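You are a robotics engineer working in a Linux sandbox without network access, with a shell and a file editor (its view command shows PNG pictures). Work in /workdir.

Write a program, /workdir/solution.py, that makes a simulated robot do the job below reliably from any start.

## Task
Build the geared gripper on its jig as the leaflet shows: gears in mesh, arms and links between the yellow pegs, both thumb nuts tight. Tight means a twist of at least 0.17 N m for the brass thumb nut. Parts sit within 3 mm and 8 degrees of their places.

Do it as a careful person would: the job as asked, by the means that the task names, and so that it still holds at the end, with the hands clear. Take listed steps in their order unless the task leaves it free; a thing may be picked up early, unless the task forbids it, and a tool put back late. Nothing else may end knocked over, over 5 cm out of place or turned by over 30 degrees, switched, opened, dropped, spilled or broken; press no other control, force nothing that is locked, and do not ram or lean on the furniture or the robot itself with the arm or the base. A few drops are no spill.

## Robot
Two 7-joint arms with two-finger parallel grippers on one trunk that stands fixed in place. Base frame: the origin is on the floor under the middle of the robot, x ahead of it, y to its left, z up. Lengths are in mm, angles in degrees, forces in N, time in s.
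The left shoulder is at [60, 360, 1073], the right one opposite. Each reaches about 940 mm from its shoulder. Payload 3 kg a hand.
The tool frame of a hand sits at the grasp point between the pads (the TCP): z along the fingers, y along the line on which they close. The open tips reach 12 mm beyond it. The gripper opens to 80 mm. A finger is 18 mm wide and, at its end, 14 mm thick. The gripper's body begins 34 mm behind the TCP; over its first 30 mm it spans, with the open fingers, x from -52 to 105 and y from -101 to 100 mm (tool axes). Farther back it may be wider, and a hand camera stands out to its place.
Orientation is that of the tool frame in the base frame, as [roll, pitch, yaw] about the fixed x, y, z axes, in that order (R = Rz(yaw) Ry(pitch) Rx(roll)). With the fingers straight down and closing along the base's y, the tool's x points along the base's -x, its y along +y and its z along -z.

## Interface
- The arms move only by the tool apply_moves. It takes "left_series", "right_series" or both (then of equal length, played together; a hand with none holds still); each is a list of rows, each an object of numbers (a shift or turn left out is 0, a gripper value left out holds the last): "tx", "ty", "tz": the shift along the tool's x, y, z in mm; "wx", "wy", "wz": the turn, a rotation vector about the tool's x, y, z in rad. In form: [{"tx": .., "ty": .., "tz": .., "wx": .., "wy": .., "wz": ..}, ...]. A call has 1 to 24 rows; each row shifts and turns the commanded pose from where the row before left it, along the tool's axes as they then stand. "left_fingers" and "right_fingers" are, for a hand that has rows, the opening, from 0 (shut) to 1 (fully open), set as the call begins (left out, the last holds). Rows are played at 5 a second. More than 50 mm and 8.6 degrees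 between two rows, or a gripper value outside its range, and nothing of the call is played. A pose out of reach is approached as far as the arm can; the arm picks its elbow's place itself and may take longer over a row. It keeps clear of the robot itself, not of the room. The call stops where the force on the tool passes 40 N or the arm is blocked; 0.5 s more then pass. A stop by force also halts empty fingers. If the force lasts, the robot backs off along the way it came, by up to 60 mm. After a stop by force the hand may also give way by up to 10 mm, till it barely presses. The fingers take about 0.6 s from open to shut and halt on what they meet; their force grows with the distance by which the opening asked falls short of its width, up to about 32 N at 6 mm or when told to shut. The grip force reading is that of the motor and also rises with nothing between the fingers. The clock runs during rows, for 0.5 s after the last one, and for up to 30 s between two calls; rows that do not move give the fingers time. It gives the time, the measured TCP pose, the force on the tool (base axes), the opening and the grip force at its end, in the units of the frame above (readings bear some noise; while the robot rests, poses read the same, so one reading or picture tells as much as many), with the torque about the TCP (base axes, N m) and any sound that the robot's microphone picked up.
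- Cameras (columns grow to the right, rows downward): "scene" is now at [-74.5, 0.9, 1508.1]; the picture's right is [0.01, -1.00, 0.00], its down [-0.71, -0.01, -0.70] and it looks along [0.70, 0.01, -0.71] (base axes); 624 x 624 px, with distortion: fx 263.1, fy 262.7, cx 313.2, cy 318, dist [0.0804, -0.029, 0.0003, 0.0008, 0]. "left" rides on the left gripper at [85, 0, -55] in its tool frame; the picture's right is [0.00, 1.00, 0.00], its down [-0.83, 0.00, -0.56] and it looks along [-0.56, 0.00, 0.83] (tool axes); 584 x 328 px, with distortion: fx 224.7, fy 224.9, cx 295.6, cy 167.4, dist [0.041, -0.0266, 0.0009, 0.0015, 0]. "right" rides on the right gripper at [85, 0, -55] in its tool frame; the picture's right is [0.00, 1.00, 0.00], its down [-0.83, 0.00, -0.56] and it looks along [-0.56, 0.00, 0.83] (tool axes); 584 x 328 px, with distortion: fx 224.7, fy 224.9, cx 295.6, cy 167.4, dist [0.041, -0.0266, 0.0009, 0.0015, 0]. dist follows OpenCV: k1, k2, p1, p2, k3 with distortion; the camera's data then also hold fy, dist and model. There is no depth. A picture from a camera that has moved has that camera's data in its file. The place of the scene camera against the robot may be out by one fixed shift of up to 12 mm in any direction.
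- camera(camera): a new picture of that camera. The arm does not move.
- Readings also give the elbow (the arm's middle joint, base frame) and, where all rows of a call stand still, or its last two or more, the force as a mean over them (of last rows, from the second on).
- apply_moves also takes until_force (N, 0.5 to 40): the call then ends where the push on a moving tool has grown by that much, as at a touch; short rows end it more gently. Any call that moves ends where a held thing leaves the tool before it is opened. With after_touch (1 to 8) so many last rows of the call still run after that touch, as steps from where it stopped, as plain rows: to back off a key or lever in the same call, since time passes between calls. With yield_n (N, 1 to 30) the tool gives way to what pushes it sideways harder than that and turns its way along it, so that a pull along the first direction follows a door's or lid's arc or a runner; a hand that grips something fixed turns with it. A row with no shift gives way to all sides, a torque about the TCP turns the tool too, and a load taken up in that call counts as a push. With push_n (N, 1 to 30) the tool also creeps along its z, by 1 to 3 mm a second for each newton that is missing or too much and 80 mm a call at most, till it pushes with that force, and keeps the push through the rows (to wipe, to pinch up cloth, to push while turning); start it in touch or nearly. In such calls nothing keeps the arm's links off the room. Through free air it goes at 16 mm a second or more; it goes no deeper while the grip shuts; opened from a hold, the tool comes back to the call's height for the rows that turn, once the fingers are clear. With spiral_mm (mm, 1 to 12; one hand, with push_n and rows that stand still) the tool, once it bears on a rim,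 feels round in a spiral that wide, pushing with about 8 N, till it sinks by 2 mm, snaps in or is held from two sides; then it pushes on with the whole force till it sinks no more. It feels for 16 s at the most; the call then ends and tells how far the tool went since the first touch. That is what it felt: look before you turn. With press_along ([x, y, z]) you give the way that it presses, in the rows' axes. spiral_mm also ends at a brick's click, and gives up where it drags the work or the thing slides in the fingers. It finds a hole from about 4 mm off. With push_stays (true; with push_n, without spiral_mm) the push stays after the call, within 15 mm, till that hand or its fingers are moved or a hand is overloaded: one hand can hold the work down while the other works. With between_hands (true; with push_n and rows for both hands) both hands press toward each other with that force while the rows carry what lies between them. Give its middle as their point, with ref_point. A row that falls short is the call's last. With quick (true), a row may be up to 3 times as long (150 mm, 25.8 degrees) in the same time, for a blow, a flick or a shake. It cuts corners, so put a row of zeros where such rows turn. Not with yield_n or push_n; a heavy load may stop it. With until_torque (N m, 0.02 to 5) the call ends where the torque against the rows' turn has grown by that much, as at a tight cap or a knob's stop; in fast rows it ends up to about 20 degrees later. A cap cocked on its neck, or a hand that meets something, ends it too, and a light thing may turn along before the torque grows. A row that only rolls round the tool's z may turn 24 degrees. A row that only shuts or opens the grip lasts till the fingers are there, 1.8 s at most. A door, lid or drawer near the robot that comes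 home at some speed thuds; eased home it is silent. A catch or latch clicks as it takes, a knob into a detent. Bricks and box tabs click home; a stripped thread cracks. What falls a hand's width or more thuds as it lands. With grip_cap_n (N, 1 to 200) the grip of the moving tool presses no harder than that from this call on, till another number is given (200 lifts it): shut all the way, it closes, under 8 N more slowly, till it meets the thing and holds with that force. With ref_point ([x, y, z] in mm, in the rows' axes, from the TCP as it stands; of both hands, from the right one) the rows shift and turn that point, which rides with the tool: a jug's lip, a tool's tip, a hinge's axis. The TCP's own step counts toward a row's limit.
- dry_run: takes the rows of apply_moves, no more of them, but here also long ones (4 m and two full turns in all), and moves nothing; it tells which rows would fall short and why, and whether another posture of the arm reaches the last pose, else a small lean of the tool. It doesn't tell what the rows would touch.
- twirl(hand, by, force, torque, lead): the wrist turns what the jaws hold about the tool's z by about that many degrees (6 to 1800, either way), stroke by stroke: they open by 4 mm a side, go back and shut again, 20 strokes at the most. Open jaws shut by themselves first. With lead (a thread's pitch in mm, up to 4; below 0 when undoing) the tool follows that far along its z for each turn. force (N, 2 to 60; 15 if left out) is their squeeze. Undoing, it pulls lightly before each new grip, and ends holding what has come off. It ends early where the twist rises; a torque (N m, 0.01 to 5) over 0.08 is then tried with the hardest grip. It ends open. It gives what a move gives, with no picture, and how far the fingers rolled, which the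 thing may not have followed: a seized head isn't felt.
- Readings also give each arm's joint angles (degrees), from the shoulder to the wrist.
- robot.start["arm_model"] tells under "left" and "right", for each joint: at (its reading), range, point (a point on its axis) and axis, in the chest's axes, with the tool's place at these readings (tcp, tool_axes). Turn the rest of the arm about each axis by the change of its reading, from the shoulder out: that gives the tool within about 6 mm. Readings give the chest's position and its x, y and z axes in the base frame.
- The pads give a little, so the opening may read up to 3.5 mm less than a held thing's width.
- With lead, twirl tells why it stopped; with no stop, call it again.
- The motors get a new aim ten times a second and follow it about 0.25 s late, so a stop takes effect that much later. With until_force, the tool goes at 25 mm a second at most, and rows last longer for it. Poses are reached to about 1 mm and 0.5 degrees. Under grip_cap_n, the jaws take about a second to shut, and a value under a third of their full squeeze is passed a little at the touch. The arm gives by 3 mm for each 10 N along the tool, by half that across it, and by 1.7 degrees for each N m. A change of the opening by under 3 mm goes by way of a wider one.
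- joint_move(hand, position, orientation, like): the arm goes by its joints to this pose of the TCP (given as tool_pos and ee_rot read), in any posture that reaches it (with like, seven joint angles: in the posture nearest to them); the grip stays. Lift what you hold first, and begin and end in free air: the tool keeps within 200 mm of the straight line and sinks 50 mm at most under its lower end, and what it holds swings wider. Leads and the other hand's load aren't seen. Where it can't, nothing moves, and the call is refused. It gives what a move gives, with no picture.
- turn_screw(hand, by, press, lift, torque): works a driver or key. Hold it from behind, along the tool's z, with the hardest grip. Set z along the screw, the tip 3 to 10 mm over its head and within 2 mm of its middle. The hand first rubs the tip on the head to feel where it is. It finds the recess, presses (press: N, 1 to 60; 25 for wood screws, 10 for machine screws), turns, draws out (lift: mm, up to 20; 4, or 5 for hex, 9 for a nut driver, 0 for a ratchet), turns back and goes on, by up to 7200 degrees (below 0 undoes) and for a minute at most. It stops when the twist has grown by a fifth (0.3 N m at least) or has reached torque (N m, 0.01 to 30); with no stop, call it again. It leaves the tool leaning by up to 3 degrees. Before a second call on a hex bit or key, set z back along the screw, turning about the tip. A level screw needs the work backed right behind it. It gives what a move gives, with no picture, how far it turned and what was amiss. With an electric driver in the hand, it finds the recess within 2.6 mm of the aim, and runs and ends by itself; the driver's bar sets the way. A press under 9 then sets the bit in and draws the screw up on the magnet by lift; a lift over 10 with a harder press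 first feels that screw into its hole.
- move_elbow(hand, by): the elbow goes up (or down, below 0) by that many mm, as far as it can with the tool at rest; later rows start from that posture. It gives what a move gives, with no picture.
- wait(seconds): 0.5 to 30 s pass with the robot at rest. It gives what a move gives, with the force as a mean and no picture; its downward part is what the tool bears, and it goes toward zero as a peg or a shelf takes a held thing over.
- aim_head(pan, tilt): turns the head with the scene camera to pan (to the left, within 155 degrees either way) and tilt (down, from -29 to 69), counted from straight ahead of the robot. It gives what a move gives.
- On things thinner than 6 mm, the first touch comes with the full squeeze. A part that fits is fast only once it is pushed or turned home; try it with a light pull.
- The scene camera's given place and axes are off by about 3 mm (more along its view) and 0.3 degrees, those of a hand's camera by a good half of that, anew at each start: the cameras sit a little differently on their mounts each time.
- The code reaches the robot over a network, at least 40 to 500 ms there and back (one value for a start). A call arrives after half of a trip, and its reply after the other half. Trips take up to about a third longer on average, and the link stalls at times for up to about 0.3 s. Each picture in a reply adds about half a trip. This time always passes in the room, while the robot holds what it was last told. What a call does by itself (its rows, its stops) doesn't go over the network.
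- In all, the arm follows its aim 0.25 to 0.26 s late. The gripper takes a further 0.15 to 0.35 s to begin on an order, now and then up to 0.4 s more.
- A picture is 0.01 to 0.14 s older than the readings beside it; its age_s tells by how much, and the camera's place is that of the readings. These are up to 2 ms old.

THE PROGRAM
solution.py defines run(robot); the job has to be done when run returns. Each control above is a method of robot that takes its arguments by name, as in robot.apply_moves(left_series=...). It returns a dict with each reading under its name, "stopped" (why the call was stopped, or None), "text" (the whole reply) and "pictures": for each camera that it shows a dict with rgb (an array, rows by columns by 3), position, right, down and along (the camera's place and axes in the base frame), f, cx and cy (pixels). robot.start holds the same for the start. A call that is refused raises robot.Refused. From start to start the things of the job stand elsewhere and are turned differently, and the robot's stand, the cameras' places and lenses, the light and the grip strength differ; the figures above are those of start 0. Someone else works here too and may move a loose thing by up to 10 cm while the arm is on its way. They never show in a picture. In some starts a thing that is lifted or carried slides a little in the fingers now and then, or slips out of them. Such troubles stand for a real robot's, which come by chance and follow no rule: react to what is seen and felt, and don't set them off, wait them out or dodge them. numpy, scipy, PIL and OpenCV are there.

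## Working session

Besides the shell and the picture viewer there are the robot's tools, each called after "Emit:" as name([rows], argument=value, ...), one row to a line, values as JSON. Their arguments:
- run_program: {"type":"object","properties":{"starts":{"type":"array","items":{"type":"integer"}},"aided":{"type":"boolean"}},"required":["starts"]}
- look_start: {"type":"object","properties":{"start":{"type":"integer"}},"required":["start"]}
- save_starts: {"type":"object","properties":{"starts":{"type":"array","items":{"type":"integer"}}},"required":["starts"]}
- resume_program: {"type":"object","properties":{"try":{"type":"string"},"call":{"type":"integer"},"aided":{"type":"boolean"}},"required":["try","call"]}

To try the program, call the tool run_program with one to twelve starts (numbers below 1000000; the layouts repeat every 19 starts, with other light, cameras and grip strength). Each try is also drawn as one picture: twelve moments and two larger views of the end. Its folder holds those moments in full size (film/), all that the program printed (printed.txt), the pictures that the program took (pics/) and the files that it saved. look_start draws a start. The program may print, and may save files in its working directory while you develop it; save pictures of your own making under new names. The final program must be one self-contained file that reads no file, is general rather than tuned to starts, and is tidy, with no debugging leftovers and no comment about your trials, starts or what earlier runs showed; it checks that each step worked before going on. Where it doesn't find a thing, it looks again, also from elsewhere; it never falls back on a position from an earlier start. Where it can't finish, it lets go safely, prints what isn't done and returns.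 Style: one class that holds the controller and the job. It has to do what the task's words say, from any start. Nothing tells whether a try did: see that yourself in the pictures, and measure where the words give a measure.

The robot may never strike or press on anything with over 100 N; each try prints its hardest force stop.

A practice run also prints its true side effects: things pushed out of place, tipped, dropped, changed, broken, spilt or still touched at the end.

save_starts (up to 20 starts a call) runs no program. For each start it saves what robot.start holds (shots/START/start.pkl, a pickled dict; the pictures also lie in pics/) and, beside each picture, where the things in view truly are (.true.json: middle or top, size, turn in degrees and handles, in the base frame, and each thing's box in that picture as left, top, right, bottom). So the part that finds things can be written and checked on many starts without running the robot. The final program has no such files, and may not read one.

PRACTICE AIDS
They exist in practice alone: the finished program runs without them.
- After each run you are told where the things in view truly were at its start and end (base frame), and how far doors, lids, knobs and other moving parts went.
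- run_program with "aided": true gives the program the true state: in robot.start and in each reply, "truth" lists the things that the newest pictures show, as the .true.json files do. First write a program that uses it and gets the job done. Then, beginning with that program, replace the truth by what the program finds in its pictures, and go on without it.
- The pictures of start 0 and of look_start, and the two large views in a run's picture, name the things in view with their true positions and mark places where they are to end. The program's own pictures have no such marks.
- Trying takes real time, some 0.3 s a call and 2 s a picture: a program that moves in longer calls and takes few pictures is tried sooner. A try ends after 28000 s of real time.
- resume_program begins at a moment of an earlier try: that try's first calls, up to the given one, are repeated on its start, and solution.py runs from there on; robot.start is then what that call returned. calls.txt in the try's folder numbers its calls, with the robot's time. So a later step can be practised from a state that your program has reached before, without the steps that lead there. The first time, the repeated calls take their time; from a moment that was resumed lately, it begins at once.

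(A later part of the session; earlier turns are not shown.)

```bash
cd /workdir; cat dev/sc3.py dev/z_debug.py dev/mk.sh dev/sc.sh dev/brief.sh dev/st.py dev/load.py dev/sub.py
```

```text
def _drop(b,name,rng):
    """carries the held part toward its seat and lets it fall on the way"""
    held=b.held; start=b.pose()
    goal=frame(*b.seat(name)[:3,3],0)@frame(yaw=heading(b.seat(name)))@inv(held.offset)
    goal=frame(*goal[:2,3],b.chart.table+70,heading(start)); top=raised(start,b.chart.table+70-start[2,3])
    if not b.is_clear(b.relief(),[top,goal],1): top,goal=raised(top,25),raised(goal,25)
    if not b.is_clear(b.relief(),[top,goal],1): goal=frame(-50)@goal
    b.go(top); poses=way(b.hand,top,goal,25); k=int(rng.integers(max(0,len(poses)-5),len(poses)))
    if k: b.follow(poses[:k+1])
    b.held=None
    more=poses[k:k+3]
    b.follow(more if len(more)>1 else more*2,opening=held.width+7)
    b.lost.append(thing(held.kind,b.pose()@held.offset))
def scenario(b):
    rng=np.random.default_rng(int(abs(b.read('tool_pos')).sum()*10)); b.use('left')
    for h in SIDES: b.get_ready(h)
    bring=Builder.bring_over; count={}
    def dropping(self,name):
        count[name]=count.get(name,0)+1
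        if count[name]<={"cover":2,"front nut":1,"rear nut":1,"right jaw":1}.get(name,0):
            _drop(self,name,rng); _log('DROP',name); raise RuntimeError('dropped '+name)
        return bring(self,name)
    Builder.bring_over=dropping
    for n in SEATS:
        if not b.persist(b.place,n,tries=7): break
    b.let_go(); b.park(); print('done',len(b.done))


# ======== development tracing ========
import traceback, time as _time, pickle as _pk
np.set_printoptions(precision=2, suppress=True, linewidth=200)
def _vec(p):
    return np.r_[p[:3, 3], Rotation.from_matrix(p[:3, :3]).as_euler('xyz', degrees=True)[::-1]].round(2).tolist()
_B = [None]; _N = [0]; _FITLOG = [False]
def _log(*a): print(f"[{_B[0].state['time_s']:6.1f} #{_N[0]}]", *a)
def _wrap(name, before=None, after=None, fitlog=False):
    old = getattr(Builder, name)
    def new(self, *a, **k):
        _B[0] = self
        if before: before(self, *a, **k)
        keep = _FITLOG[0]; _FITLOG[0] = name if fitlog else False
        try: r = old(self, *a, **k)
        finally: _FITLOG[0] = keep
        if after: after(self, r, *a, **k)
        return r
    setattr(Builder, name, new)
_fit = fit
def fit(views, things, *a, **k):
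    r = _fit(views, things, *a, **k)
    if _FITLOG[0]: _log('   fit', _FITLOG[0], things[0].kind, 'q %.2f' % r[1], _vec(inv(things[0].pose) @ r[0]))
    return r
def _truth(self, kind):
    n = {'link': 'straight link', 'pinion': 'drive pinion', 'cover': 'cover plate', 'nut': 'brass thumb nut', 'jig': 'gripper jig'}.get(kind, kind)
    return [(t['centre'], t['yaw'], t['tilt']) for t in getattr(self, 'truth', []) if t['name'] == n]
class _Spy:
    def __init__(s, r): s.r = r; s.start = r.start; s.Refused = r.Refused
    def __getattr__(s, n):
        def call(**k):
            _N[0] += 1; o = getattr(s.r, n)(**k)
            if n == 'camera':
                if 'truth' in o: _B[0].truth = o['truth']
                b = _B[0]
                _SHOTS.append(dict(n=_N[0], hand=b.hand, pic={k: v for k, v in o['pictures'][b.hand].items() if k != 'rgb'}, truth=o.get('truth'), cor=b.correction[b.hand], width=float(b.read('gripper_width')),
                                   jig=None if b.jig is None else b.jig.pose.copy(), mounted=dict(b.mounted), loose=[(p.kind, p.pose) for p in b.loose], held=(b.held.kind, getattr(b.held, 'offset', None)) if b.held else None))
            else:
                h = _B[0].hand
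                extra = [l for l in o['text'].split('\n') if l.strip() and not l.startswith(('stops so far', 'left_', 'right_', 'chest', 'head', 'time', 'truth')) and 'allow a turn' not in l]
                if o['stopped'] or extra: _log('   reply', 'TOUCH' if 'as much as was asked' in str(o['stopped']) else 'TORQUE' if 'torque grew' in str(o['stopped']) else o['stopped'], [e[:160] for e in extra if e[:30] not in str(o['stopped']) and str(o['stopped'])[:30] not in e], o[h + '_tool_pos'], 'F', o[h + '_force'], 'T', o[h + '_wrist_torque'])
            return o
        return call
_SHOTS = []
_wrap('__init__')
_wrap('look')
_wrap('feel_height', after=lambda s, r: _log('jig', _vec(s.jig.pose)))
_wrap('calibrate', after=lambda s, r: _log('cal', s.hand, _vec(s.correction[s.hand]), 'jig', _vec(s.jig.pose)))
_wrap('scan', after=lambda s, r, anew=None: _log('scan', s.hand, ' '.join(f"{p.kind}{'*' * int(p.fresh)}({middle(p)[0]:.0f},{middle(p)[1]:.0f},{heading(p.pose):.0f})" for p in s.loose)))
_wrap('plan', after=lambda s, r, name: _log('plan', name, r.part.kind, r.hand, 'grasp', _vec(r.grasp.pose), 'at', _vec(r.stance.pose), 'cost %.1f' % r.cost, 'open', r.stance.opening, 'direct' if r.onward is None else 'VIA TABLE' if r.drag is None else 'DRAG'))
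_wrap('measure_hold', after=lambda s, r, *a: _log('held', s.held.kind, s.held.width, _vec(s.held.offset), 'ref', _vec(s.held.reference)), fitlog=True)
_wrap('check_hold', after=lambda s, r, *a: _log('hold', 'SLID' if s.held.offset is not s.held.first else 'same', _vec(s.held.offset), _truth(s, s.held.kind)), fitlog=True)
_wrap('locate_jig', fitlog=True)
_wrap('bring_over', after=lambda s, r, name: _log('over', name, 'err', ((s.pose() @ s.held.offset)[:2, 3] - s.seat(name)[:2, 3]), 'lift %.1f' % r.lift, 'open', r.opening))
_wrap('release', before=lambda s, o: _log('release', _vec(s.pose()), 'F', s.read('force'), 'w', s.read('gripper_width')))
_wrap('verify', after=lambda s, r, name: _log('verified', name, _vec(inv(SEATS[name].pose) @ s.mounted[name])))
_wrap('find_seated', fitlog=True)
_wrap('drag', before=lambda s, t: _log('drag', t.part.kind, _vec(t.drag)))
_wrap('turn', after=lambda s, r, *a, **k: _log('turn %.2f' % s.turns[a[0]], 'z %.1f' % s.pose()[2, 3], 'F', s.read('force'), 'T', s.read('wrist_torque')))
_wrap('travel', after=lambda s, r, *a, **k: _log('   joints', s.hand, _vec(s.pose())[:4], s.read('joint angles').tolist(), 'elbow', s.read('elbow').round().tolist()))
_wrap('park', after=lambda s, r: _log('   parked', s.hand, s.read('joint angles').tolist(), s.read('tool_pos').tolist()))
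_wrap('hunt', before=lambda s, k, p: _log('HUNT', k, p.round().tolist()), after=lambda s, r, k, p: _log('HUNTED', k, r and _vec(r.pose), r and middle(r).round(), sorted(_truth(s, k), key=lambda t: norm(np.array(t[0][:2]) - p[:2]))[:1]))
_wrap('grip', before=lambda s, t: _log('grip', t.hand, t.part.kind, 'grasp', _vec(t.grasp.pose), 'at', _vec(t.stance.pose), 'open', t.stance.opening) if s.lost else None)
_wrap('put_down', before=lambda s, *a: _log('put down'))
_wrap('recover', before=lambda s, *a: _log('RECOVER'))
_run = run
def run(robot):
    t0 = _time.process_time()
    try: _run(_Spy(robot))
    except Exception: traceback.print_exc(file=__import__('sys').stdout)
    b = _B[0]; _log('cpu', _time.process_time() - t0)
    _pk.dump(dict(shots=_SHOTS, chart=b.chart and vars(b.chart)), open('dbg.pkl', 'wb'))
_print = print; _LOGF = open('log.txt', 'w')
def print(*a, **k):
    _print(*a, file=_LOGF, flush=True)
    if not str(a[0]).startswith('['): _print(*a)
#!/bin/bash
cd /workdir; cat src/[a-y]_*.py > solution.py
[ "$1" = final ] || cat dev/z_debug.py >> solution.py
python -c "import ast;ast.parse(open('solution.py').read())" && wc -l solution.py
#!/bin/bash
# sc.sh scenario.py : solution.py runs scenario(builder) instead of the job
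/workdir/dev/mk.sh; cat /workdir/dev/$1 >> /workdir/solution.py; echo "def _run(spy): scenario(Builder(spy))" >> /workdir/solution.py
#!/bin/bash
# brief.sh run-folder [regex]
grep -v "fit \|scan \|joints\|parked" /workdir/runs/$1/log.txt | grep -E "${2:-.}" | cut -c1-${3:-170}
from load import *
import re
from multiprocessing import Pool
cv2.setNumThreads(1)
TN={'link': 'straight link', 'pinion': 'drive pinion', 'cover': 'cover plate', 'nut': 'brass thumb nut'}
def tmid(item):
    P=np.vstack([at_height(s.outline,z) for s in item.shape for z in (s.low,s.high)]); return moved(item.pose,(P.min(0)+P.max(0))/2)
def setup(run,ns):
    D=dbg(run); V=[dview(D[n]) for n in ns]; b=builder(run,ns[-1]); b.setbacks=0
    it=iter(V); b.look=lambda:next(it); b.travel=lambda *a,**k:None; b.is_clear=lambda *a:True
    return D,V,b
def case(a):
    run,ns,kind,spot=a; D,V,b=setup(run,ns)
    t0=time.time(); r=b.hunt(kind,np.array(spot)); dt=time.time()-t0
    T=[t for n in ns for t in D[n]['truth'] or [] if t['name']==TN.get(kind,kind)]
    t=min(T,key=lambda t:norm(np.array(t['centre'][:2])-(spot[:2] if r is None else tmid(r)[:2])),default=dict(centre=None,yaw=0,tilt=0))
    if r is None: return f'{run} {ns} {kind} {dt:.0f}s NONE | {t["centre"]} {t["tilt"]}',[]
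    others=b.assembly()+b.loose; q=fit(V,[r],others,spans=[2])[1]; err=norm(tmid(r)-t['centre'])
    return f"{run} {ns[-1]} {kind} {dt:.0f}s q {q:.2f} mid {tmid(r).round()} h {heading(r.pose):.0f} lean {lean(r.pose):.0f} | {t['centre']} {t['yaw']} {t['tilt']} {'BAD' if err>3.5 or abs(lean(r.pose)-t['tilt'])>6 else ''}"+''.join(f'\n      L{l} r{ro}: '+' '.join(f'q{q:.2f}/c{c:.1f}/l{lean(p):.0f}/e{norm(tmid(thing(kind,p))-t[chr(99)+"entre"]):.0f}' for p,q,c,g in [T_[0]]+sorted(T_,key=lambda t:-t[1])[:2]) for l,ro,T_ in getattr(find_stray,'dbg',[])),[draw(x,[r],3,10,others) for x in V]
def last3(run,a,b): return [n for n in dbg(run) if a<=n<=b][-3:]
def cases(pat):
    C=[]
    for r in sorted(glob.glob('/workdir/runs/%s*'%pat)):
        name=r.split('/')[-1]; seen=set()
        for l in open(r+'/log.txt'):
            m=re.search(r"DROP (.*?) (\d+) (\d+) spot \[(.*?)\].*STRAY",l)
            if m: C.append((name,last3(name,int(m[2]),int(m[3])),m[1],eval(m[4])))
            m=re.search(r"HUNT (.*?) \[(.*?)\]",l)
            if m: spot=eval(m[2])
            m=re.search(r"#(\d+)\] HUNTED (.*?) (\[|None)",l)
            if m and l[-30:] not in seen: seen.add(l[-30:]); C.append((name,last3(name,0,int(m[1])),m[2],spot))
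    return C
if __name__=='__main__':
    C=[c for p in sys.argv[1].split(',') for c in cases(p) if len(sys.argv)<3 or re.search(sys.argv[2],f'{c[0]} {c[1][-1]} {c[2]}')]
    ims=[]
    for s,im in Pool(2).imap(case,C): print(s,flush=True); ims+=im
    if ims: sheet('/tmp/a.png',ims)
import pickle,glob,sys,time
src=''.join(open(f).read() for f in sorted(glob.glob('/workdir/src/[a-y]_*.py')))
open('/workdir/dev/main.py','w').write(src)
from main import *
import main
def campose(pic,cal=np.zeros(6)):
    T=np.eye(4); T[:3,:3]=Rotation.from_matrix(np.array([pic['right'],pic['down'],pic['along']]).T).as_matrix(); T[:3,3]=pic['position']; return T@frame(*cal)
MOUNT=np.eye(4); MOUNT[:3,:3]=Rotation.from_matrix(np.array([[0,1,0],[.827,0,.5622],[.5622,0,-.827]]).T).as_matrix(); MOUNT[:3,3]=(-85,0,55)
def mkview(s,cal=np.zeros(6)):
    w=s['read'][s['hand']+'_gripper_width']; H=campose(s['pic'])@inv(MOUNT)
    return make_view(s['pic'],campose(s['pic'],cal),[Record(shape=fingers(w),pose=H)])
def shots(run): return {s['tag']:s for s in pickle.load(open(f'/workdir/runs/{run}/shots.pkl','rb'))}
def tpose(t):
    n=t['name']; x,y,z=t['centre']; a=t.get('yaw',0)
    if n=='gear arm': return thing('gear arm',frame(x,y,740,a)@frame(-14.3))
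    if n=='straight link': return thing('link',frame(x,y,740,a)@frame(-22.3))
    if n=='cover plate': return thing('cover',frame(x,y,740,a+90)@frame(.85))
    if n=='brass thumb nut': return thing('nut',frame(x,y,740,a))
    if n=='drive pinion': return thing('pinion',frame(x,y,740,a))
    if n=='left jaw': return thing('left jaw',frame(x,y,740,a+90)@frame(-37.6,13.3))
    if n=='right jaw': return thing('right jaw',frame(x,y,740,a+90)@frame(-37.6,-13.3))
    if n=='gripper jig': return thing('jig',frame(x,y,757.8,a+90)@frame(-35))
def draw(view,things,sc=4,pad=14,others=(),size=None):
    P,E,N,n=trace(view,things,others,2)
    allp=np.vstack([moved(t.pose,at_height(s.outline,z)) for t in things for s in t.shape for z in (s.low,s.high)]); u=project(view,allp)
    x0,y0=np.clip(u.min(0)-pad,0,(570,315)).astype(int); x1,y1=np.clip(u.max(0)+pad,10,600).astype(int)
    im=cv2.resize(np.clip(view.rgb[y0:y1,x0:x1]*1.3,0,255).astype(np.uint8),None,fx=sc,fy=sc,interpolation=cv2.INTER_CUBIC)
    f=lambda p:np.round(((p-[x0,y0]+.5)*sc-.5)).astype(np.int32)
    for t in list(things)+view.occluders:
        for s in t.shape:
            for r in [s.slices[0][a:b,:2] for a,b in zip(s.ends,s.ends[1:])]: cv2.polylines(im,[f(project(view,moved(t.pose,at_height(r,s.high))))],True,(0,255,255),1)
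            cv2.polylines(im,[f(project(view,moved(t.pose,at_height(s.outline,s.low))))],True,(0,90,255),1)
    for e in f(E): cv2.circle(im,tuple(map(int,e)),1,(255,0,0),-1)
    return im[::-1,::-1]
def sheet(fn,ims,W=1560):
    rows=[[]];w=0
    for i in ims:
        i=i[:,:W]
        if w+i.shape[1]>W: rows.append([]); w=0
        rows[-1].append(i); w+=i.shape[1]
    out=[]
    for r in rows:
        h=max(i.shape[0] for i in r); r=np.hstack([np.pad(i,((0,h-i.shape[0]),(0,0),(0,0))) for i in r]); out.append(np.pad(r,((0,0),(0,W-r.shape[1]),(0,0))))
    cv2.imwrite(fn,np.vstack(out)[...,::-1])
np.set_printoptions(precision=2,suppress=True,linewidth=170)

def dbg(run):
    run=sorted(glob.glob(f'/workdir/runs/{run}*'))[0] if '/' not in run else run
    D=pickle.load(open(run+'/dbg.pkl','rb')); out={}
    F=sorted([f for f in glob.glob(run+'/pics/*.png') if not f.split('/')[-1].startswith('000')],key=lambda f:int(f.split('/')[-1].split('_')[0]))
    for s,f in zip(D['shots'],F):
        s['file']=f; out[s['n']]=s
    return out
def dview(s):
    p=dict(s['pic']); p['rgb']=cv2.imread(s['file'])[...,::-1]; c=camera_pose(p); H=c@inv(CAMERA)
    v=make_view(p,c@s['cor'],[Record(shape=fingers(s['width']),pose=H)]); v.hand=H
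    v.jig=thing('jig',s['jig']) if s['jig'] is not None else None
    v.mounted={n:thing(SEATS[n].kind,s['jig']@q) for n,q in s['mounted'].items()}; v.loose=[thing(*l) for l in s['loose']]
    v.held=thing(s['held'][0],H@s['held'][1]) if s['held'] and s['held'][1] is not None else None
    return v
def full(v,sc=1.3): return cv2.resize(np.clip(v.rgb*1.2,0,255).astype(np.uint8)[::-1,::-1],None,fx=sc,fy=sc,interpolation=cv2.INTER_CUBIC)

def builder(run,n=None):
    run=sorted(glob.glob(f'/workdir/runs/{run}*'))[0]
    D=pickle.load(open(run+'/dbg.pkl','rb')); s=[x for x in D['shots'] if n is None or x['n']<=n][-1]
    b=Builder.__new__(Builder); b.chart=Record(**D['chart']); b.hand=s['hand']; b.jig=thing('jig',s['jig']); b.mounted=dict(s['mounted'])
    b.loose=[thing(*l) for l in s['loose']]; b.held=None; b.done=[]; b.misses=[]; b.lost=[]; b.aim=camera_pose(s['pic'])@inv(CAMERA); b.pose=lambda:b.aim
    return b
def relief_img(b,sc=1):
    r=b.relief(); h=r.heights-b.chart.table
    im=cv2.applyColorMap((np.clip(h,0,200)**.5*18).astype(np.uint8),cv2.COLORMAP_TURBO)[...,::-1].copy()
    im=im.transpose(1,0,2)[::-1,::-1]
    return np.ascontiguousarray(im[60:560,150:1130])

def rechart(b,run,upto=10**6):
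    b.chart=make_chart(thing('jig',frame(*(b.chart.ground[0,0]+(340,640)),b.chart.table+JIG_HEIGHT)))
    for n,s in dbg(run).items():
        if 10<n<=upto and (n>22 and s['hand']=='left' or n>46):
            v=dview(s)
            if v.held is None: carve(b.chart,v,[v.jig,*v.mounted.values(),*v.loose])
def sub(p,pairs):
    p='/workdir/src/'+p if '/' not in p else p
    s=open(p).read()
    for a,b in pairs:
        assert s.count(a)==1,(s.count(a),a)
        s=s.replace(a,b)
    open(p,'w').write(s)
```

```bash
cd /workdir; ls runs | tail -30; dev/brief.sh 024_start21 'HUNT|grip |DROP|put down|release|slipped|no hand|RECOVER|reply' 210 | sed -n '10,60p'
```

```text
017_start13
017_start4
017_start5
017_start7
017_start9
018_start5
019_start5
020_start5
021_start0
021_start10
021_start15
021_start17
021_start3
021_start6
022_start0
022_start10
022_start3
022_start6
023_start1
023_start11
023_start14
023_start16
023_start5
023_start8
024_start1
024_start11
024_start14
024_start18
024_start21
024_start23
[ 253.0 #137] release [598.93, 20.07, 781.35, 22.8, -0.2, 0.5] F [ 0.5 -1.   0.6] w 10.8
[ 286.6 #160]    reply TOUCH [] [700.3, 76.6, 792.5] F [0.1, 0.1, -0.3] T [0.0, 0.04, 0.01]
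[ 289.7 #162]    reply TOUCH [] [700.9, 76.3, 791.6] F [-1.0, -0.5, -1.3] T [0.05, -0.01, 0.02]
[ 294.1 #164]    reply TOUCH [] [700.9, 77.7, 793.3] F [-0.7, 0.1, 0.8] T [-0.03, 0.04, 0.03]
[ 297.1 #166]    reply TOUCH [] [700.0, 77.2, 793.5] F [0.1, 0.7, -0.2] T [0.02, 0.0, -0.01]
[ 300.5 #168]    reply TOUCH [] [701.8, 76.3, 793.1] F [-1.6, -1.2, -0.5] T [-0.06, -0.01, -0.01]
[ 304.3 #170]    reply TOUCH [] [699.1, 78.5, 793.1] F [0.2, -0.5, 2.2] T [-0.07, 0.0, 0.03]
[ 313.9 #173]    reply TOUCH [] [700.7, 76.2, 779.0] F [-0.1, -1.0, -0.9] T [-0.02, -0.01, 0.05]
[ 321.9 #175] release [700.03, 75.57, 775.75, 37.7, 0.1, 0.0] F [0.5 0.4 1.6] w 11.7
[ 366.2 #199]    reply TOUCH [] [701.8, 4.2, 774.4] F [-0.6, -0.1, -0.1] T [-0.02, 0.01, 0.02]
[ 369.4 #199] release [701.13, 3.77, 774.65, -36.7, 0.0, 0.1] F [-0.6 -0.1 -0.1] w 12.5
[ 408.9 #222] release [683.73, 81.97, 778.75, -16.2, -0.3, 0.1] F [-0.7 -1.2  7.9] w 13.6
[ 431.9 #236] put down
[ 445.8 #242] release [576.13, 149.57, 761.45, 29.9, -0.1, -0.3] F [-0.7 -0.6 -0.6] w 12.4
[ 470.2 #257] DROP right jaw
[ 470.2 #257] RECOVER
[ 470.2 #257] release [686.83, -1.43, 808.15, 48.1, 0.1, 0.0] F [0.1 0.3 0.4] w 20.3
[ 474.6 #260] HUNT right jaw [701.0, 15.0, 797.0]
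[ 487.7 #269] HUNTED right jaw [680.36, -22.43, 775.24, 58.86, -17.15, -99.82] [700.  13. 773.] [([694.0, 18.0, 772.0], -124.0, 90)]
[ 521.7 #271] grip right right jaw grasp [19.97, -3.23, 3.79, 18.05, 0.0, 90.0] at [686.17, -4.52, 783.55, 55.83, 0.66, -9.38] open 12.0
[ 529.7 #277] put down
[ 543.5 #283]    reply TOUCH [] [559.2, -42.3, 761.3] F [0.3, -0.3, 0.2] T [-0.01, -0.01, -0.01]
[ 546.5 #283] release [558.53, -42.73, 761.55, -23.7, -0.1, 19.8] F [ 0.3 -0.3  0.2] w 7.1
[ 549.5 #285] HUNT right jaw [580.0, -48.0, 752.0]
[ 563.2 #293] HUNTED right jaw [542.9, -35.16, 746.45, -22.76, -24.46, -88.66] [581. -47. 750.] [([584.0, -40.0, 750.0], 158.0, 90)]
[ 593.5 #296] grip right right jaw grasp [5.33, -6.68, 4.0, -161.95, 0.0, -90.0] at [546.28, -32.41, 754.82, 157.66, 6.41, -1.23] open 20.0
[ 601.8 #302] put down
[ 617.9 #308] release [567.93, 131.07, 761.45, 66.5, 0.3, -20.2] F [ 0.7 -0.2  2.4] w 7.7
[ 621.0 #310] HUNT right jaw [556.0, 96.0, 754.0]
[ 633.3 #318] HUNTED right jaw [573.82, 132.96, 746.31, -116.3, -23.72, -87.34] [560.  95. 749.] [([567.0, 92.0, 750.0], 65.0, 90)]
[ 652.8 #321] grip right right jaw grasp [5.33, -6.68, 4.0, -161.95, 0.0, -90.0] at [576.18, 129.43, 754.73, 64.53, 5.69, -2.44] open 16.0
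[ 660.8 #327] put down
[ 675.3 #333]    reply TOUCH [] [568.5, 132.4, 760.9] F [-0.3, 0.0, -0.4] T [-0.04, 0.0, 0.01]
[ 678.1 #333] release [567.83, 131.97, 761.15, 66.4, -0.2, -19.9] F [-0.3  0.  -0.4] w 7.8
[ 681.2 #335] HUNT right jaw [556.0, 97.0, 753.0]
[ 693.4 #343] HUNTED right jaw [571.73, 133.37, 746.3, -115.05, -23.91, -89.28] [559.  96. 749.] [([565.0, 93.0, 750.0], 65.0, 90)]
[ 716.5 #346] grip right right jaw grasp [5.33, -6.68, 4.0, -161.95, 0.0, -90.0] at [574.37, 129.77, 754.61, 65.17, 5.87, -0.66] open 20.0
[ 724.5 #352] put down
[ 741.6 #358] release [569.03, 131.67, 761.25, 66.3, -0.1, -20.1] F [0.3 0.  0.4] w 7.8
[ 744.5 #360] HUNT right jaw [556.0, 96.0, 753.0]
[ 756.8 #368] HUNTED right jaw [573.26, 132.96, 746.45, -116.34, -23.7, -88.31] [560.  95. 750.] [([566.0, 93.0, 750.0], 64.0, 90)]
[ 778.8 #371] grip right right jaw grasp [5.33, -6.68, 4.0, -161.95, 0.0, -90.0] at [575.71, 129.34, 754.82, 64.19, 5.66, -1.55] open 16.0
[ 787.0 #377] put down
[ 802.7 #383] release [567.73, 131.27, 761.55, 66.3, -0.1, -19.9] F [-0.1 -0.6 -0.5] w 7.9
[ 805.4 #385] HUNT right jaw [555.0, 96.0, 754.0]
[ 817.6 #393] HUNTED right jaw [571.45, 133.17, 746.41, -113.69, -23.9, -90.0] [559.  95. 749.] [([566.0, 92.0, 750.0], 67.0, 90)]
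[ 837.6 #396] grip right right jaw grasp [5.33, -6.68, 4.0, -161.95, 0.0, -90.0] at [574.25, 129.57, 754.67, 66.31, 5.85, 0.0] open 20.0
[ 845.6 #402] put down
[ 860.9 #408] release [567.13, 129.07, 766.45, 66.5, -5.0, -19.9] F [-0.1  0.7 -0.7] w 7.8
[ 863.9 #410] HUNT right jaw [556.0, 96.0, 756.0]
[ 876.2 #418] HUNTED right jaw [573.56, 132.93, 746.54, -116.62, -23.73, -89.21] [559.  95. 750.] [([566.0, 93.0, 750.0], 64.0, 90)]
```

```bash
cd /workdir; for s in 1 11 14 18 23; do echo "== $s"; dev/brief.sh 024_start$s 'HUNTED|grip |DROP|slipped|no hand|shut to|met some' 220 | head -16; done
```

```text
== 1
[ 467.7 #253] DROP right jaw
[ 485.3 #265] HUNTED right jaw [678.62, -21.72, 780.61, 71.93, 30.18, 91.72] [695.  14. 773.] [([702.0, 13.0, 773.0], -109.0, 91)]
[ 504.4 #267] grip right right jaw grasp [-2.28, 8.96, 3.96, 33.05, 0.0, -90.0] at [683.4, -20.68, 789.4, 70.99, -2.86, 1.49] open 20.0
[ 545.5 #289] HUNTED right jaw [532.75, 60.72, 748.19, 63.81, 20.48, 89.89] [554.  95. 747.] [([560.0, 93.0, 748.0], -116.0, 90)]
[ 567.9 #292] grip right right jaw grasp [0.37, 8.54, 4.0, 18.05, 0.0, -90.0] at [537.8, 61.96, 756.06, 63.85, 2.43, -0.11] open 20.0
[ 607.0 #314] HUNTED right jaw [535.99, 59.58, 747.96, 65.89, 20.37, 89.74] [556.  94. 747.] [([562.0, 92.0, 748.0], -114.0, 90)]
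[ 627.4 #317] grip right right jaw grasp [0.37, 8.54, 4.0, 18.05, 0.0, -90.0] at [540.96, 61.0, 755.85, 65.97, 2.32, -0.24] open 20.0
[ 668.7 #339] HUNTED right jaw [535.23, 64.68, 748.12, 54.91, 20.52, 90.09] [561.  95. 747.] [([568.0, 92.0, 748.0], -125.0, 90)]
[ 690.7 #342] grip right right jaw grasp [0.37, 8.54, 4.0, -161.95, 0.0, 90.0] at [540.44, 65.1, 755.98, -125.12, -2.47, -0.09] open 20.0
[ 737.9 #365] HUNTED right jaw [637.8, -68.96, 739.66, 137.06, -0.48, -2.55] [601. -53. 743.] [([601.0, -53.0, 751.0], 47.0, 0)]
[ 821.9 #405] DROP cover
[ 839.3 #416] HUNTED cover [624.58, 114.53, 754.84, 54.96, 12.71, -11.67] [624. 115. 759.] [([625.0, 115.0, 760.0], -32.0, 17)]
[ 850.6 #418] grip left cover grasp [30.67, -0.2, 15.62, 0.0, -15.0, 0.0] at [641.27, 143.49, 763.05, 57.97, -1.99, -11.39] open 71.2
[ 934.8 #463] DROP cover
[ 951.6 #474] HUNTED cover [600.69, 116.86, 750.82, -0.06, 0.05, -22.57] [600. 118. 755.] [([601.0, 118.0, 755.0], -90.0, 23)]
[ 962.6 #476] grip left cover grasp [-36.0, -0.0, 3.44, 0.0, 0.0, 0.0] at [564.69, 115.48, 754.64, -0.06, 0.05, -2.57] open 72.2
== 11
[ 473.6 #266] DROP right jaw
[ 491.4 #277] HUNTED right jaw [738.98, -34.32, 773.45, -119.34, 20.86, -8.9] [733. -72. 762.] [([734.0, -75.0, 769.0], 155.0, 23)]
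[ 519.4 #282] grip right right jaw grasp [72.0, 27.7, 21.0, 180.0, 0.0, 0.0] at [729.83, -113.08, 763.19, 60.66, -20.86, 8.9] open 25.0
[ 612.7 #336] DROP cover
[ 628.9 #347] HUNTED cover [685.3, 11.78, 775.26, -23.04, -7.56, -20.68] [685.  14. 779.] [([685.0, 14.0, 779.0], -116.0, 22)]
[ 639.0 #348] grip left cover grasp [-36.0, 0.0, 13.5, 0.0, 0.0, 0.0] at [652.8, 30.79, 783.05, -23.04, -7.56, -20.68] open 71.2
[ 679.5 #374] DROP cover
[ 695.1 #385] HUNTED cover [657.84, 71.39, 749.54, 0.12, -0.16, -20.0] [657.  73. 753.] [([657.0, 73.0, 754.0], -90.0, 20)]
no hand has room to take the cover from where it fell
[ 717.9 #396] HUNTED cover [657.62, 71.38, 749.89, 0.19, -0.16, -19.88] [657.  73. 754.] [([657.0, 73.0, 754.0], -90.0, 20)]
no hand has room to take the cover from where it fell
[ 741.4 #407] HUNTED cover [657.71, 71.25, 749.7, 0.18, -0.11, -19.92] [657.  73. 753.] [([657.0, 73.0, 754.0], -90.0, 20)]
no hand has room to take the cover from where it fell
[ 765.2 #418] HUNTED cover [657.68, 71.34, 749.77, 0.14, -0.12, -19.88] [657.  73. 754.] [([657.0, 73.0, 754.0], -90.0, 20)]
no hand has room to take the cover from where it fell
[ 788.3 #429] HUNTED cover [657.65, 71.43, 749.81, 0.19, -0.19, -20.05] [657.  73. 754.] [([657.0, 73.0, 754.0], -90.0, 20)]
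== 14
[ 339.9 #221] DROP right jaw
[ 355.9 #232] HUNTED right jaw [640.1, -130.67, 748.41, -12.87, 20.6, 89.65] [ 678. -143.  748.] [([676.0, -151.0, 748.0], 167.0, 90)]
[ 394.7 #246] HUNTED right jaw [640.91, -125.27, 748.73, -0.42, 20.68, 87.93] [ 681. -129.  748.] [([681.0, -136.0, 748.0], -180.0, 90)]
no hand has room to take the right jaw from where it fell
[ 429.6 #258] HUNTED right jaw [640.99, -124.94, 748.42, -0.44, 20.49, 88.07] [ 681. -129.  748.] [([681.0, -136.0, 748.0], -180.0, 90)]
no hand has room to take the right jaw from where it fell
[ 460.9 #270] HUNTED right jaw [640.9, -125.03, 748.61, -0.56, 20.62, 87.83] [ 681. -129.  748.] [([681.0, -136.0, 748.0], -180.0, 90)]
no hand has room to take the right jaw from where it fell
[ 492.0 #282] HUNTED right jaw [640.89, -125.3, 748.92, -0.75, 20.97, 86.9] [ 681. -129.  748.] [([681.0, -136.0, 748.0], -180.0, 90)]
no hand has room to take the right jaw from where it fell
[ 516.3 #294] HUNTED right jaw [641.2, -124.97, 748.27, -0.08, 20.37, 89.12] [ 681. -129.  748.] [([681.0, -136.0, 748.0], -180.0, 90)]
no hand has room to take the right jaw from where it fell
[ 549.7 #306] HUNTED right jaw [641.0, -125.04, 748.55, -0.41, 20.6, 88.21] [ 681. -129.  748.] [([681.0, -136.0, 748.0], -180.0, 90)]
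no hand has room to take the right jaw from where it fell
== 18
[ 488.7 #284] DROP right jaw
[ 503.5 #295] HUNTED right jaw [621.11, -63.67, 757.24, -29.9, -0.2, -0.91] [660. -71. 761.] [([662.0, -70.0, 769.0], -120.0, 0)]
[ 517.4 #297] grip left right jaw grasp [72.0, 27.69, 21.68, 0.0, 0.0, 0.0] at [697.43, -75.23, 778.73, -29.9, -0.2, -0.91] open 19.0
[ 597.2 #348] DROP cover
[ 612.5 #359] HUNTED cover [666.68, 73.54, 749.79, 2.87, 0.78, -18.52] [666.  75. 754.] [([666.0, 75.0, 754.0], -87.0, 19)]
no hand has room to take the cover from where it fell
[ 634.9 #370] HUNTED cover [666.66, 73.51, 750.05, 2.84, 0.79, -18.63] [666.  75. 754.] [([666.0, 75.0, 754.0], -87.0, 19)]
no hand has room to take the cover from where it fell
[ 657.4 #381] HUNTED cover [666.68, 73.46, 749.86, 2.81, 0.72, -18.55] [666.  75. 754.] [([666.0, 75.0, 754.0], -87.0, 19)]
no hand has room to take the cover from where it fell
[ 681.7 #392] HUNTED cover [666.59, 73.5, 749.66, 2.9, 0.73, -18.51] [666.  75. 753.] [([666.0, 75.0, 754.0], -87.0, 19)]
no hand has room to take the cover from where it fell
[ 703.0 #403] HUNTED cover [666.64, 73.48, 749.84, 2.86, 0.76, -18.55] [666.  75. 754.] [([666.0, 75.0, 754.0], -87.0, 19)]
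no hand has room to take the cover from where it fell
[ 724.4 #414] HUNTED cover [666.54, 73.53, 749.9, 2.86, 0.71, -18.5] [666.  75. 754.] [([666.0, 75.0, 754.0], -87.0, 19)]
no hand has room to take the cover from where it fell
== 23
the left jaw slipped out of the fingers
[ 483.1 #276] HUNTED left jaw [845.96, -81.46, 739.64, 171.9, 0.38, 0.2] [811. -63. 743.] [([811.0, -62.0, 751.0], 82.0, 0)]
[ 643.7 #360] DROP right jaw
[ 663.1 #371] HUNTED right jaw [790.58, 36.85, 762.81, 127.43, 7.4, 47.93] [762.  64. 770.] [([767.0, 67.0, 776.0], 30.0, 49)]
[ 696.0 #373] grip left right jaw grasp [71.94, 34.04, 22.7, -90.0, -30.0, 0.0] at [739.32, 94.01, 793.69, 35.05, 17.77, -7.77] open 33.8
the cover slipped out of the fingers
[ 822.2 #453] HUNTED cover [634.04, 3.37, 739.38, -92.55, -0.02, 0.33] [634.   4. 743.] [([635.0, 4.0, 744.0], 177.0, 0)]
[ 849.3 #466] DROP cover
[ 865.6 #477] HUNTED cover [656.72, 35.5, 749.85, -77.94, -0.1, 20.0] [655.  36. 754.] [([656.0, 36.0, 754.0], -168.0, 20)]
[ 879.2 #479] grip left cover grasp [34.0, 0.0, 3.38, 0.0, 0.0, 0.0] at [665.37, 2.59, 753.57, -77.94, -0.1, -0.0] open 72.2
the fingers shut to 7.6 mm on the cover
[ 904.5 #496] HUNTED cover [663.47, 40.59, 768.9, -77.22, 0.11, 89.52] [659.  41. 769.] [([660.0, 40.0, 769.0], -179.0, 90)]
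[ 943.0 #510] HUNTED cover [657.24, 39.85, 750.14, -74.2, -0.23, 21.32] [656.  40. 754.] [([656.0, 40.0, 754.0], -164.0, 21)]
no hand has room to take the cover from where it fell
[ 965.8 #521] HUNTED cover [657.19, 39.91, 750.23, -74.24, -0.24, 21.25] [656.  40. 754.] [([656.0, 40.0, 754.0], -164.0, 21)]
no hand has room to take the cover from where it fell
```

```bash
cd /workdir; for d in runs/0{0,1,2}*; do [ -f $d/log.txt ] || continue; n=$(grep -c "slipped out" $d/log.txt); s=$(grep -c "SLID" $d/log.txt); h=$(grep -c "\] held " $d/log.txt); echo -n "$(basename $d):h$h/d$n/s$s "; done; echo; grep -h -B2 -A12 "slipped out" runs/0{1,2}*/log.txt | grep -E "left the tool|slipped out|HUNTED" | cut -c1-200 | head -50
```

```text
010_start0:h0/d0/s0 011_start0:h4/d0/s0 012_start0:h8/d0/s1 013_start0:h9/d1/s1 013_start2:h14/d0/s1 015_start2:h13/d1/s0 015_start6:h7/d0/s3 015_start9:h2/d0/s0 017_start12:h12/d0/s1 017_start13:h12/d0/s0 017_start4:h15/d1/s1 017_start5:h10/d0/s1 017_start7:h12/d0/s1 017_start9:h16/d1/s2 018_start5:h0/d0/s0 019_start5:h1/d0/s0 020_start5:h0/d0/s0 021_start0:h11/d1/s0 021_start10:h8/d0/s1 021_start15:h8/d0/s0 021_start17:h11/d0/s0 021_start3:h15/d0/s0 021_start6:h9/d0/s0 022_start0:h2/d0/s0 022_start10:h10/d0/s0 022_start3:h18/d0/s0 022_start6:h21/d0/s0 023_start1:h13/d0/s0 023_start11:h23/d0/s0 023_start14:h12/d0/s1 023_start16:h19/d0/s0 023_start5:h23/d0/s1 023_start8:h8/d0/s0 024_start1:h17/d0/s0 024_start11:h14/d0/s0 024_start14:h7/d0/s0 024_start18:h12/d0/s0 024_start21:h136/d4/s1 024_start23:h17/d2/s1 
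[ 516.0 #295]    reply stopped in row 9 (right hand): the held thing left the tool; the commanded pose is now the measured one [] [669.0, -59.1, 815.4] F [0.3, 0.2, -0.6] T [0.02, 0.01, -0.02]
cover: the cover slipped out of the fingers
[ 440.3 #251]    reply stopped in row 7 (right hand): the held thing left the tool; the commanded pose is now the measured one [] [632.2, -46.6, 815.9] F [-0.3, 0.8, 0.8] T [-0.07, -0.04, 0.01]
right jaw: the right jaw slipped out of the fingers
the right jaw slipped out of the fingers
[ 632.7 #419]    reply stopped in row 3 (left hand): the held thing left the tool; the commanded pose is now the measured one [] [687.5, 156.9, 814.0] F [-0.7, -0.2, -0.4] T [-0.01, 0.01, 0.01]
the cover slipped out of the fingers
[ 531.5 #294]    reply stopped in row 3 (left hand): the held thing left the tool; the commanded pose is now the measured one [] [761.9, 64.4, 810.5] F [-0.5, 0.3, -0.5] T [0.01, 0.0, 0.01]
[ 534.3 #294] ERR cover RuntimeError('the cover slipped out of the fingers')
[3754.2 #1579]    reply stopped in row 5 (left hand): the held thing left the tool; the commanded pose is now the measured one [] [568.8, 128.5, 816.2] F [0.0, -0.9, -0.2] T [0.03, -0.04, 0.02]
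the right jaw slipped out of the fingers
[3774.8 #1590] HUNTED right jaw [562.29, 146.82, 746.25, -95.32, -22.96, -91.01] [562. 107. 749.] [([569.0, 105.0, 750.0], 84.0, 90)]
[4497.5 #1876]    reply stopped in row 4 (left hand): the held thing left the tool; the commanded pose is now the measured one [] [567.8, 128.1, 817.8] F [-0.3, -1.5, 0.6] T [0.06, 0.0, 0.04]
the right jaw slipped out of the fingers
[4517.4 #1887] HUNTED right jaw [596.14, 150.98, 745.72, -122.05, -20.79, -91.46] [578. 115. 747.] [([582.0, 111.0, 750.0], 55.0, 90)]
the right jaw slipped out of the fingers
[5242.4 #2208] HUNTED right jaw [578.86, 145.97, 746.52, -115.92, -24.73, -91.27] [565. 109. 750.] [([572.0, 104.0, 750.0], 64.0, 90)]
[8500.4 #3638]    reply stopped in row 2 (right hand): the held thing left the tool; the commanded pose is now the measured one [] [572.0, 131.1, 817.5] F [-0.3, 1.4, 0.3] T [-0.12, -0.09, 0.03]
the right jaw slipped out of the fingers
[ 463.5 #265]    reply stopped in row 3 (right hand): the held thing left the tool; the commanded pose is now the measured one [] [769.6, -34.8, 817.4] F [-0.2, 0.1, 1.1] T [-0.01, 0.03, 0.06]
the left jaw slipped out of the fingers
[ 483.1 #276] HUNTED left jaw [845.96, -81.46, 739.64, 171.9, 0.38, 0.2] [811. -63. 743.] [([811.0, -62.0, 751.0], 82.0, 0)]
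[ 803.3 #442]    reply stopped in row 3 (left hand): the held thing left the tool; the commanded pose is now the measured one [] [633.5, 11.7, 809.4] F [0.1, 0.6, -0.3] T [0.01, 0.02, 0.02]
the cover slipped out of the fingers
[ 822.2 #453] HUNTED cover [634.04, 3.37, 739.38, -92.55, -0.02, 0.33] [634.   4. 743.] [([635.0, 4.0, 744.0], 177.0, 0)]
```

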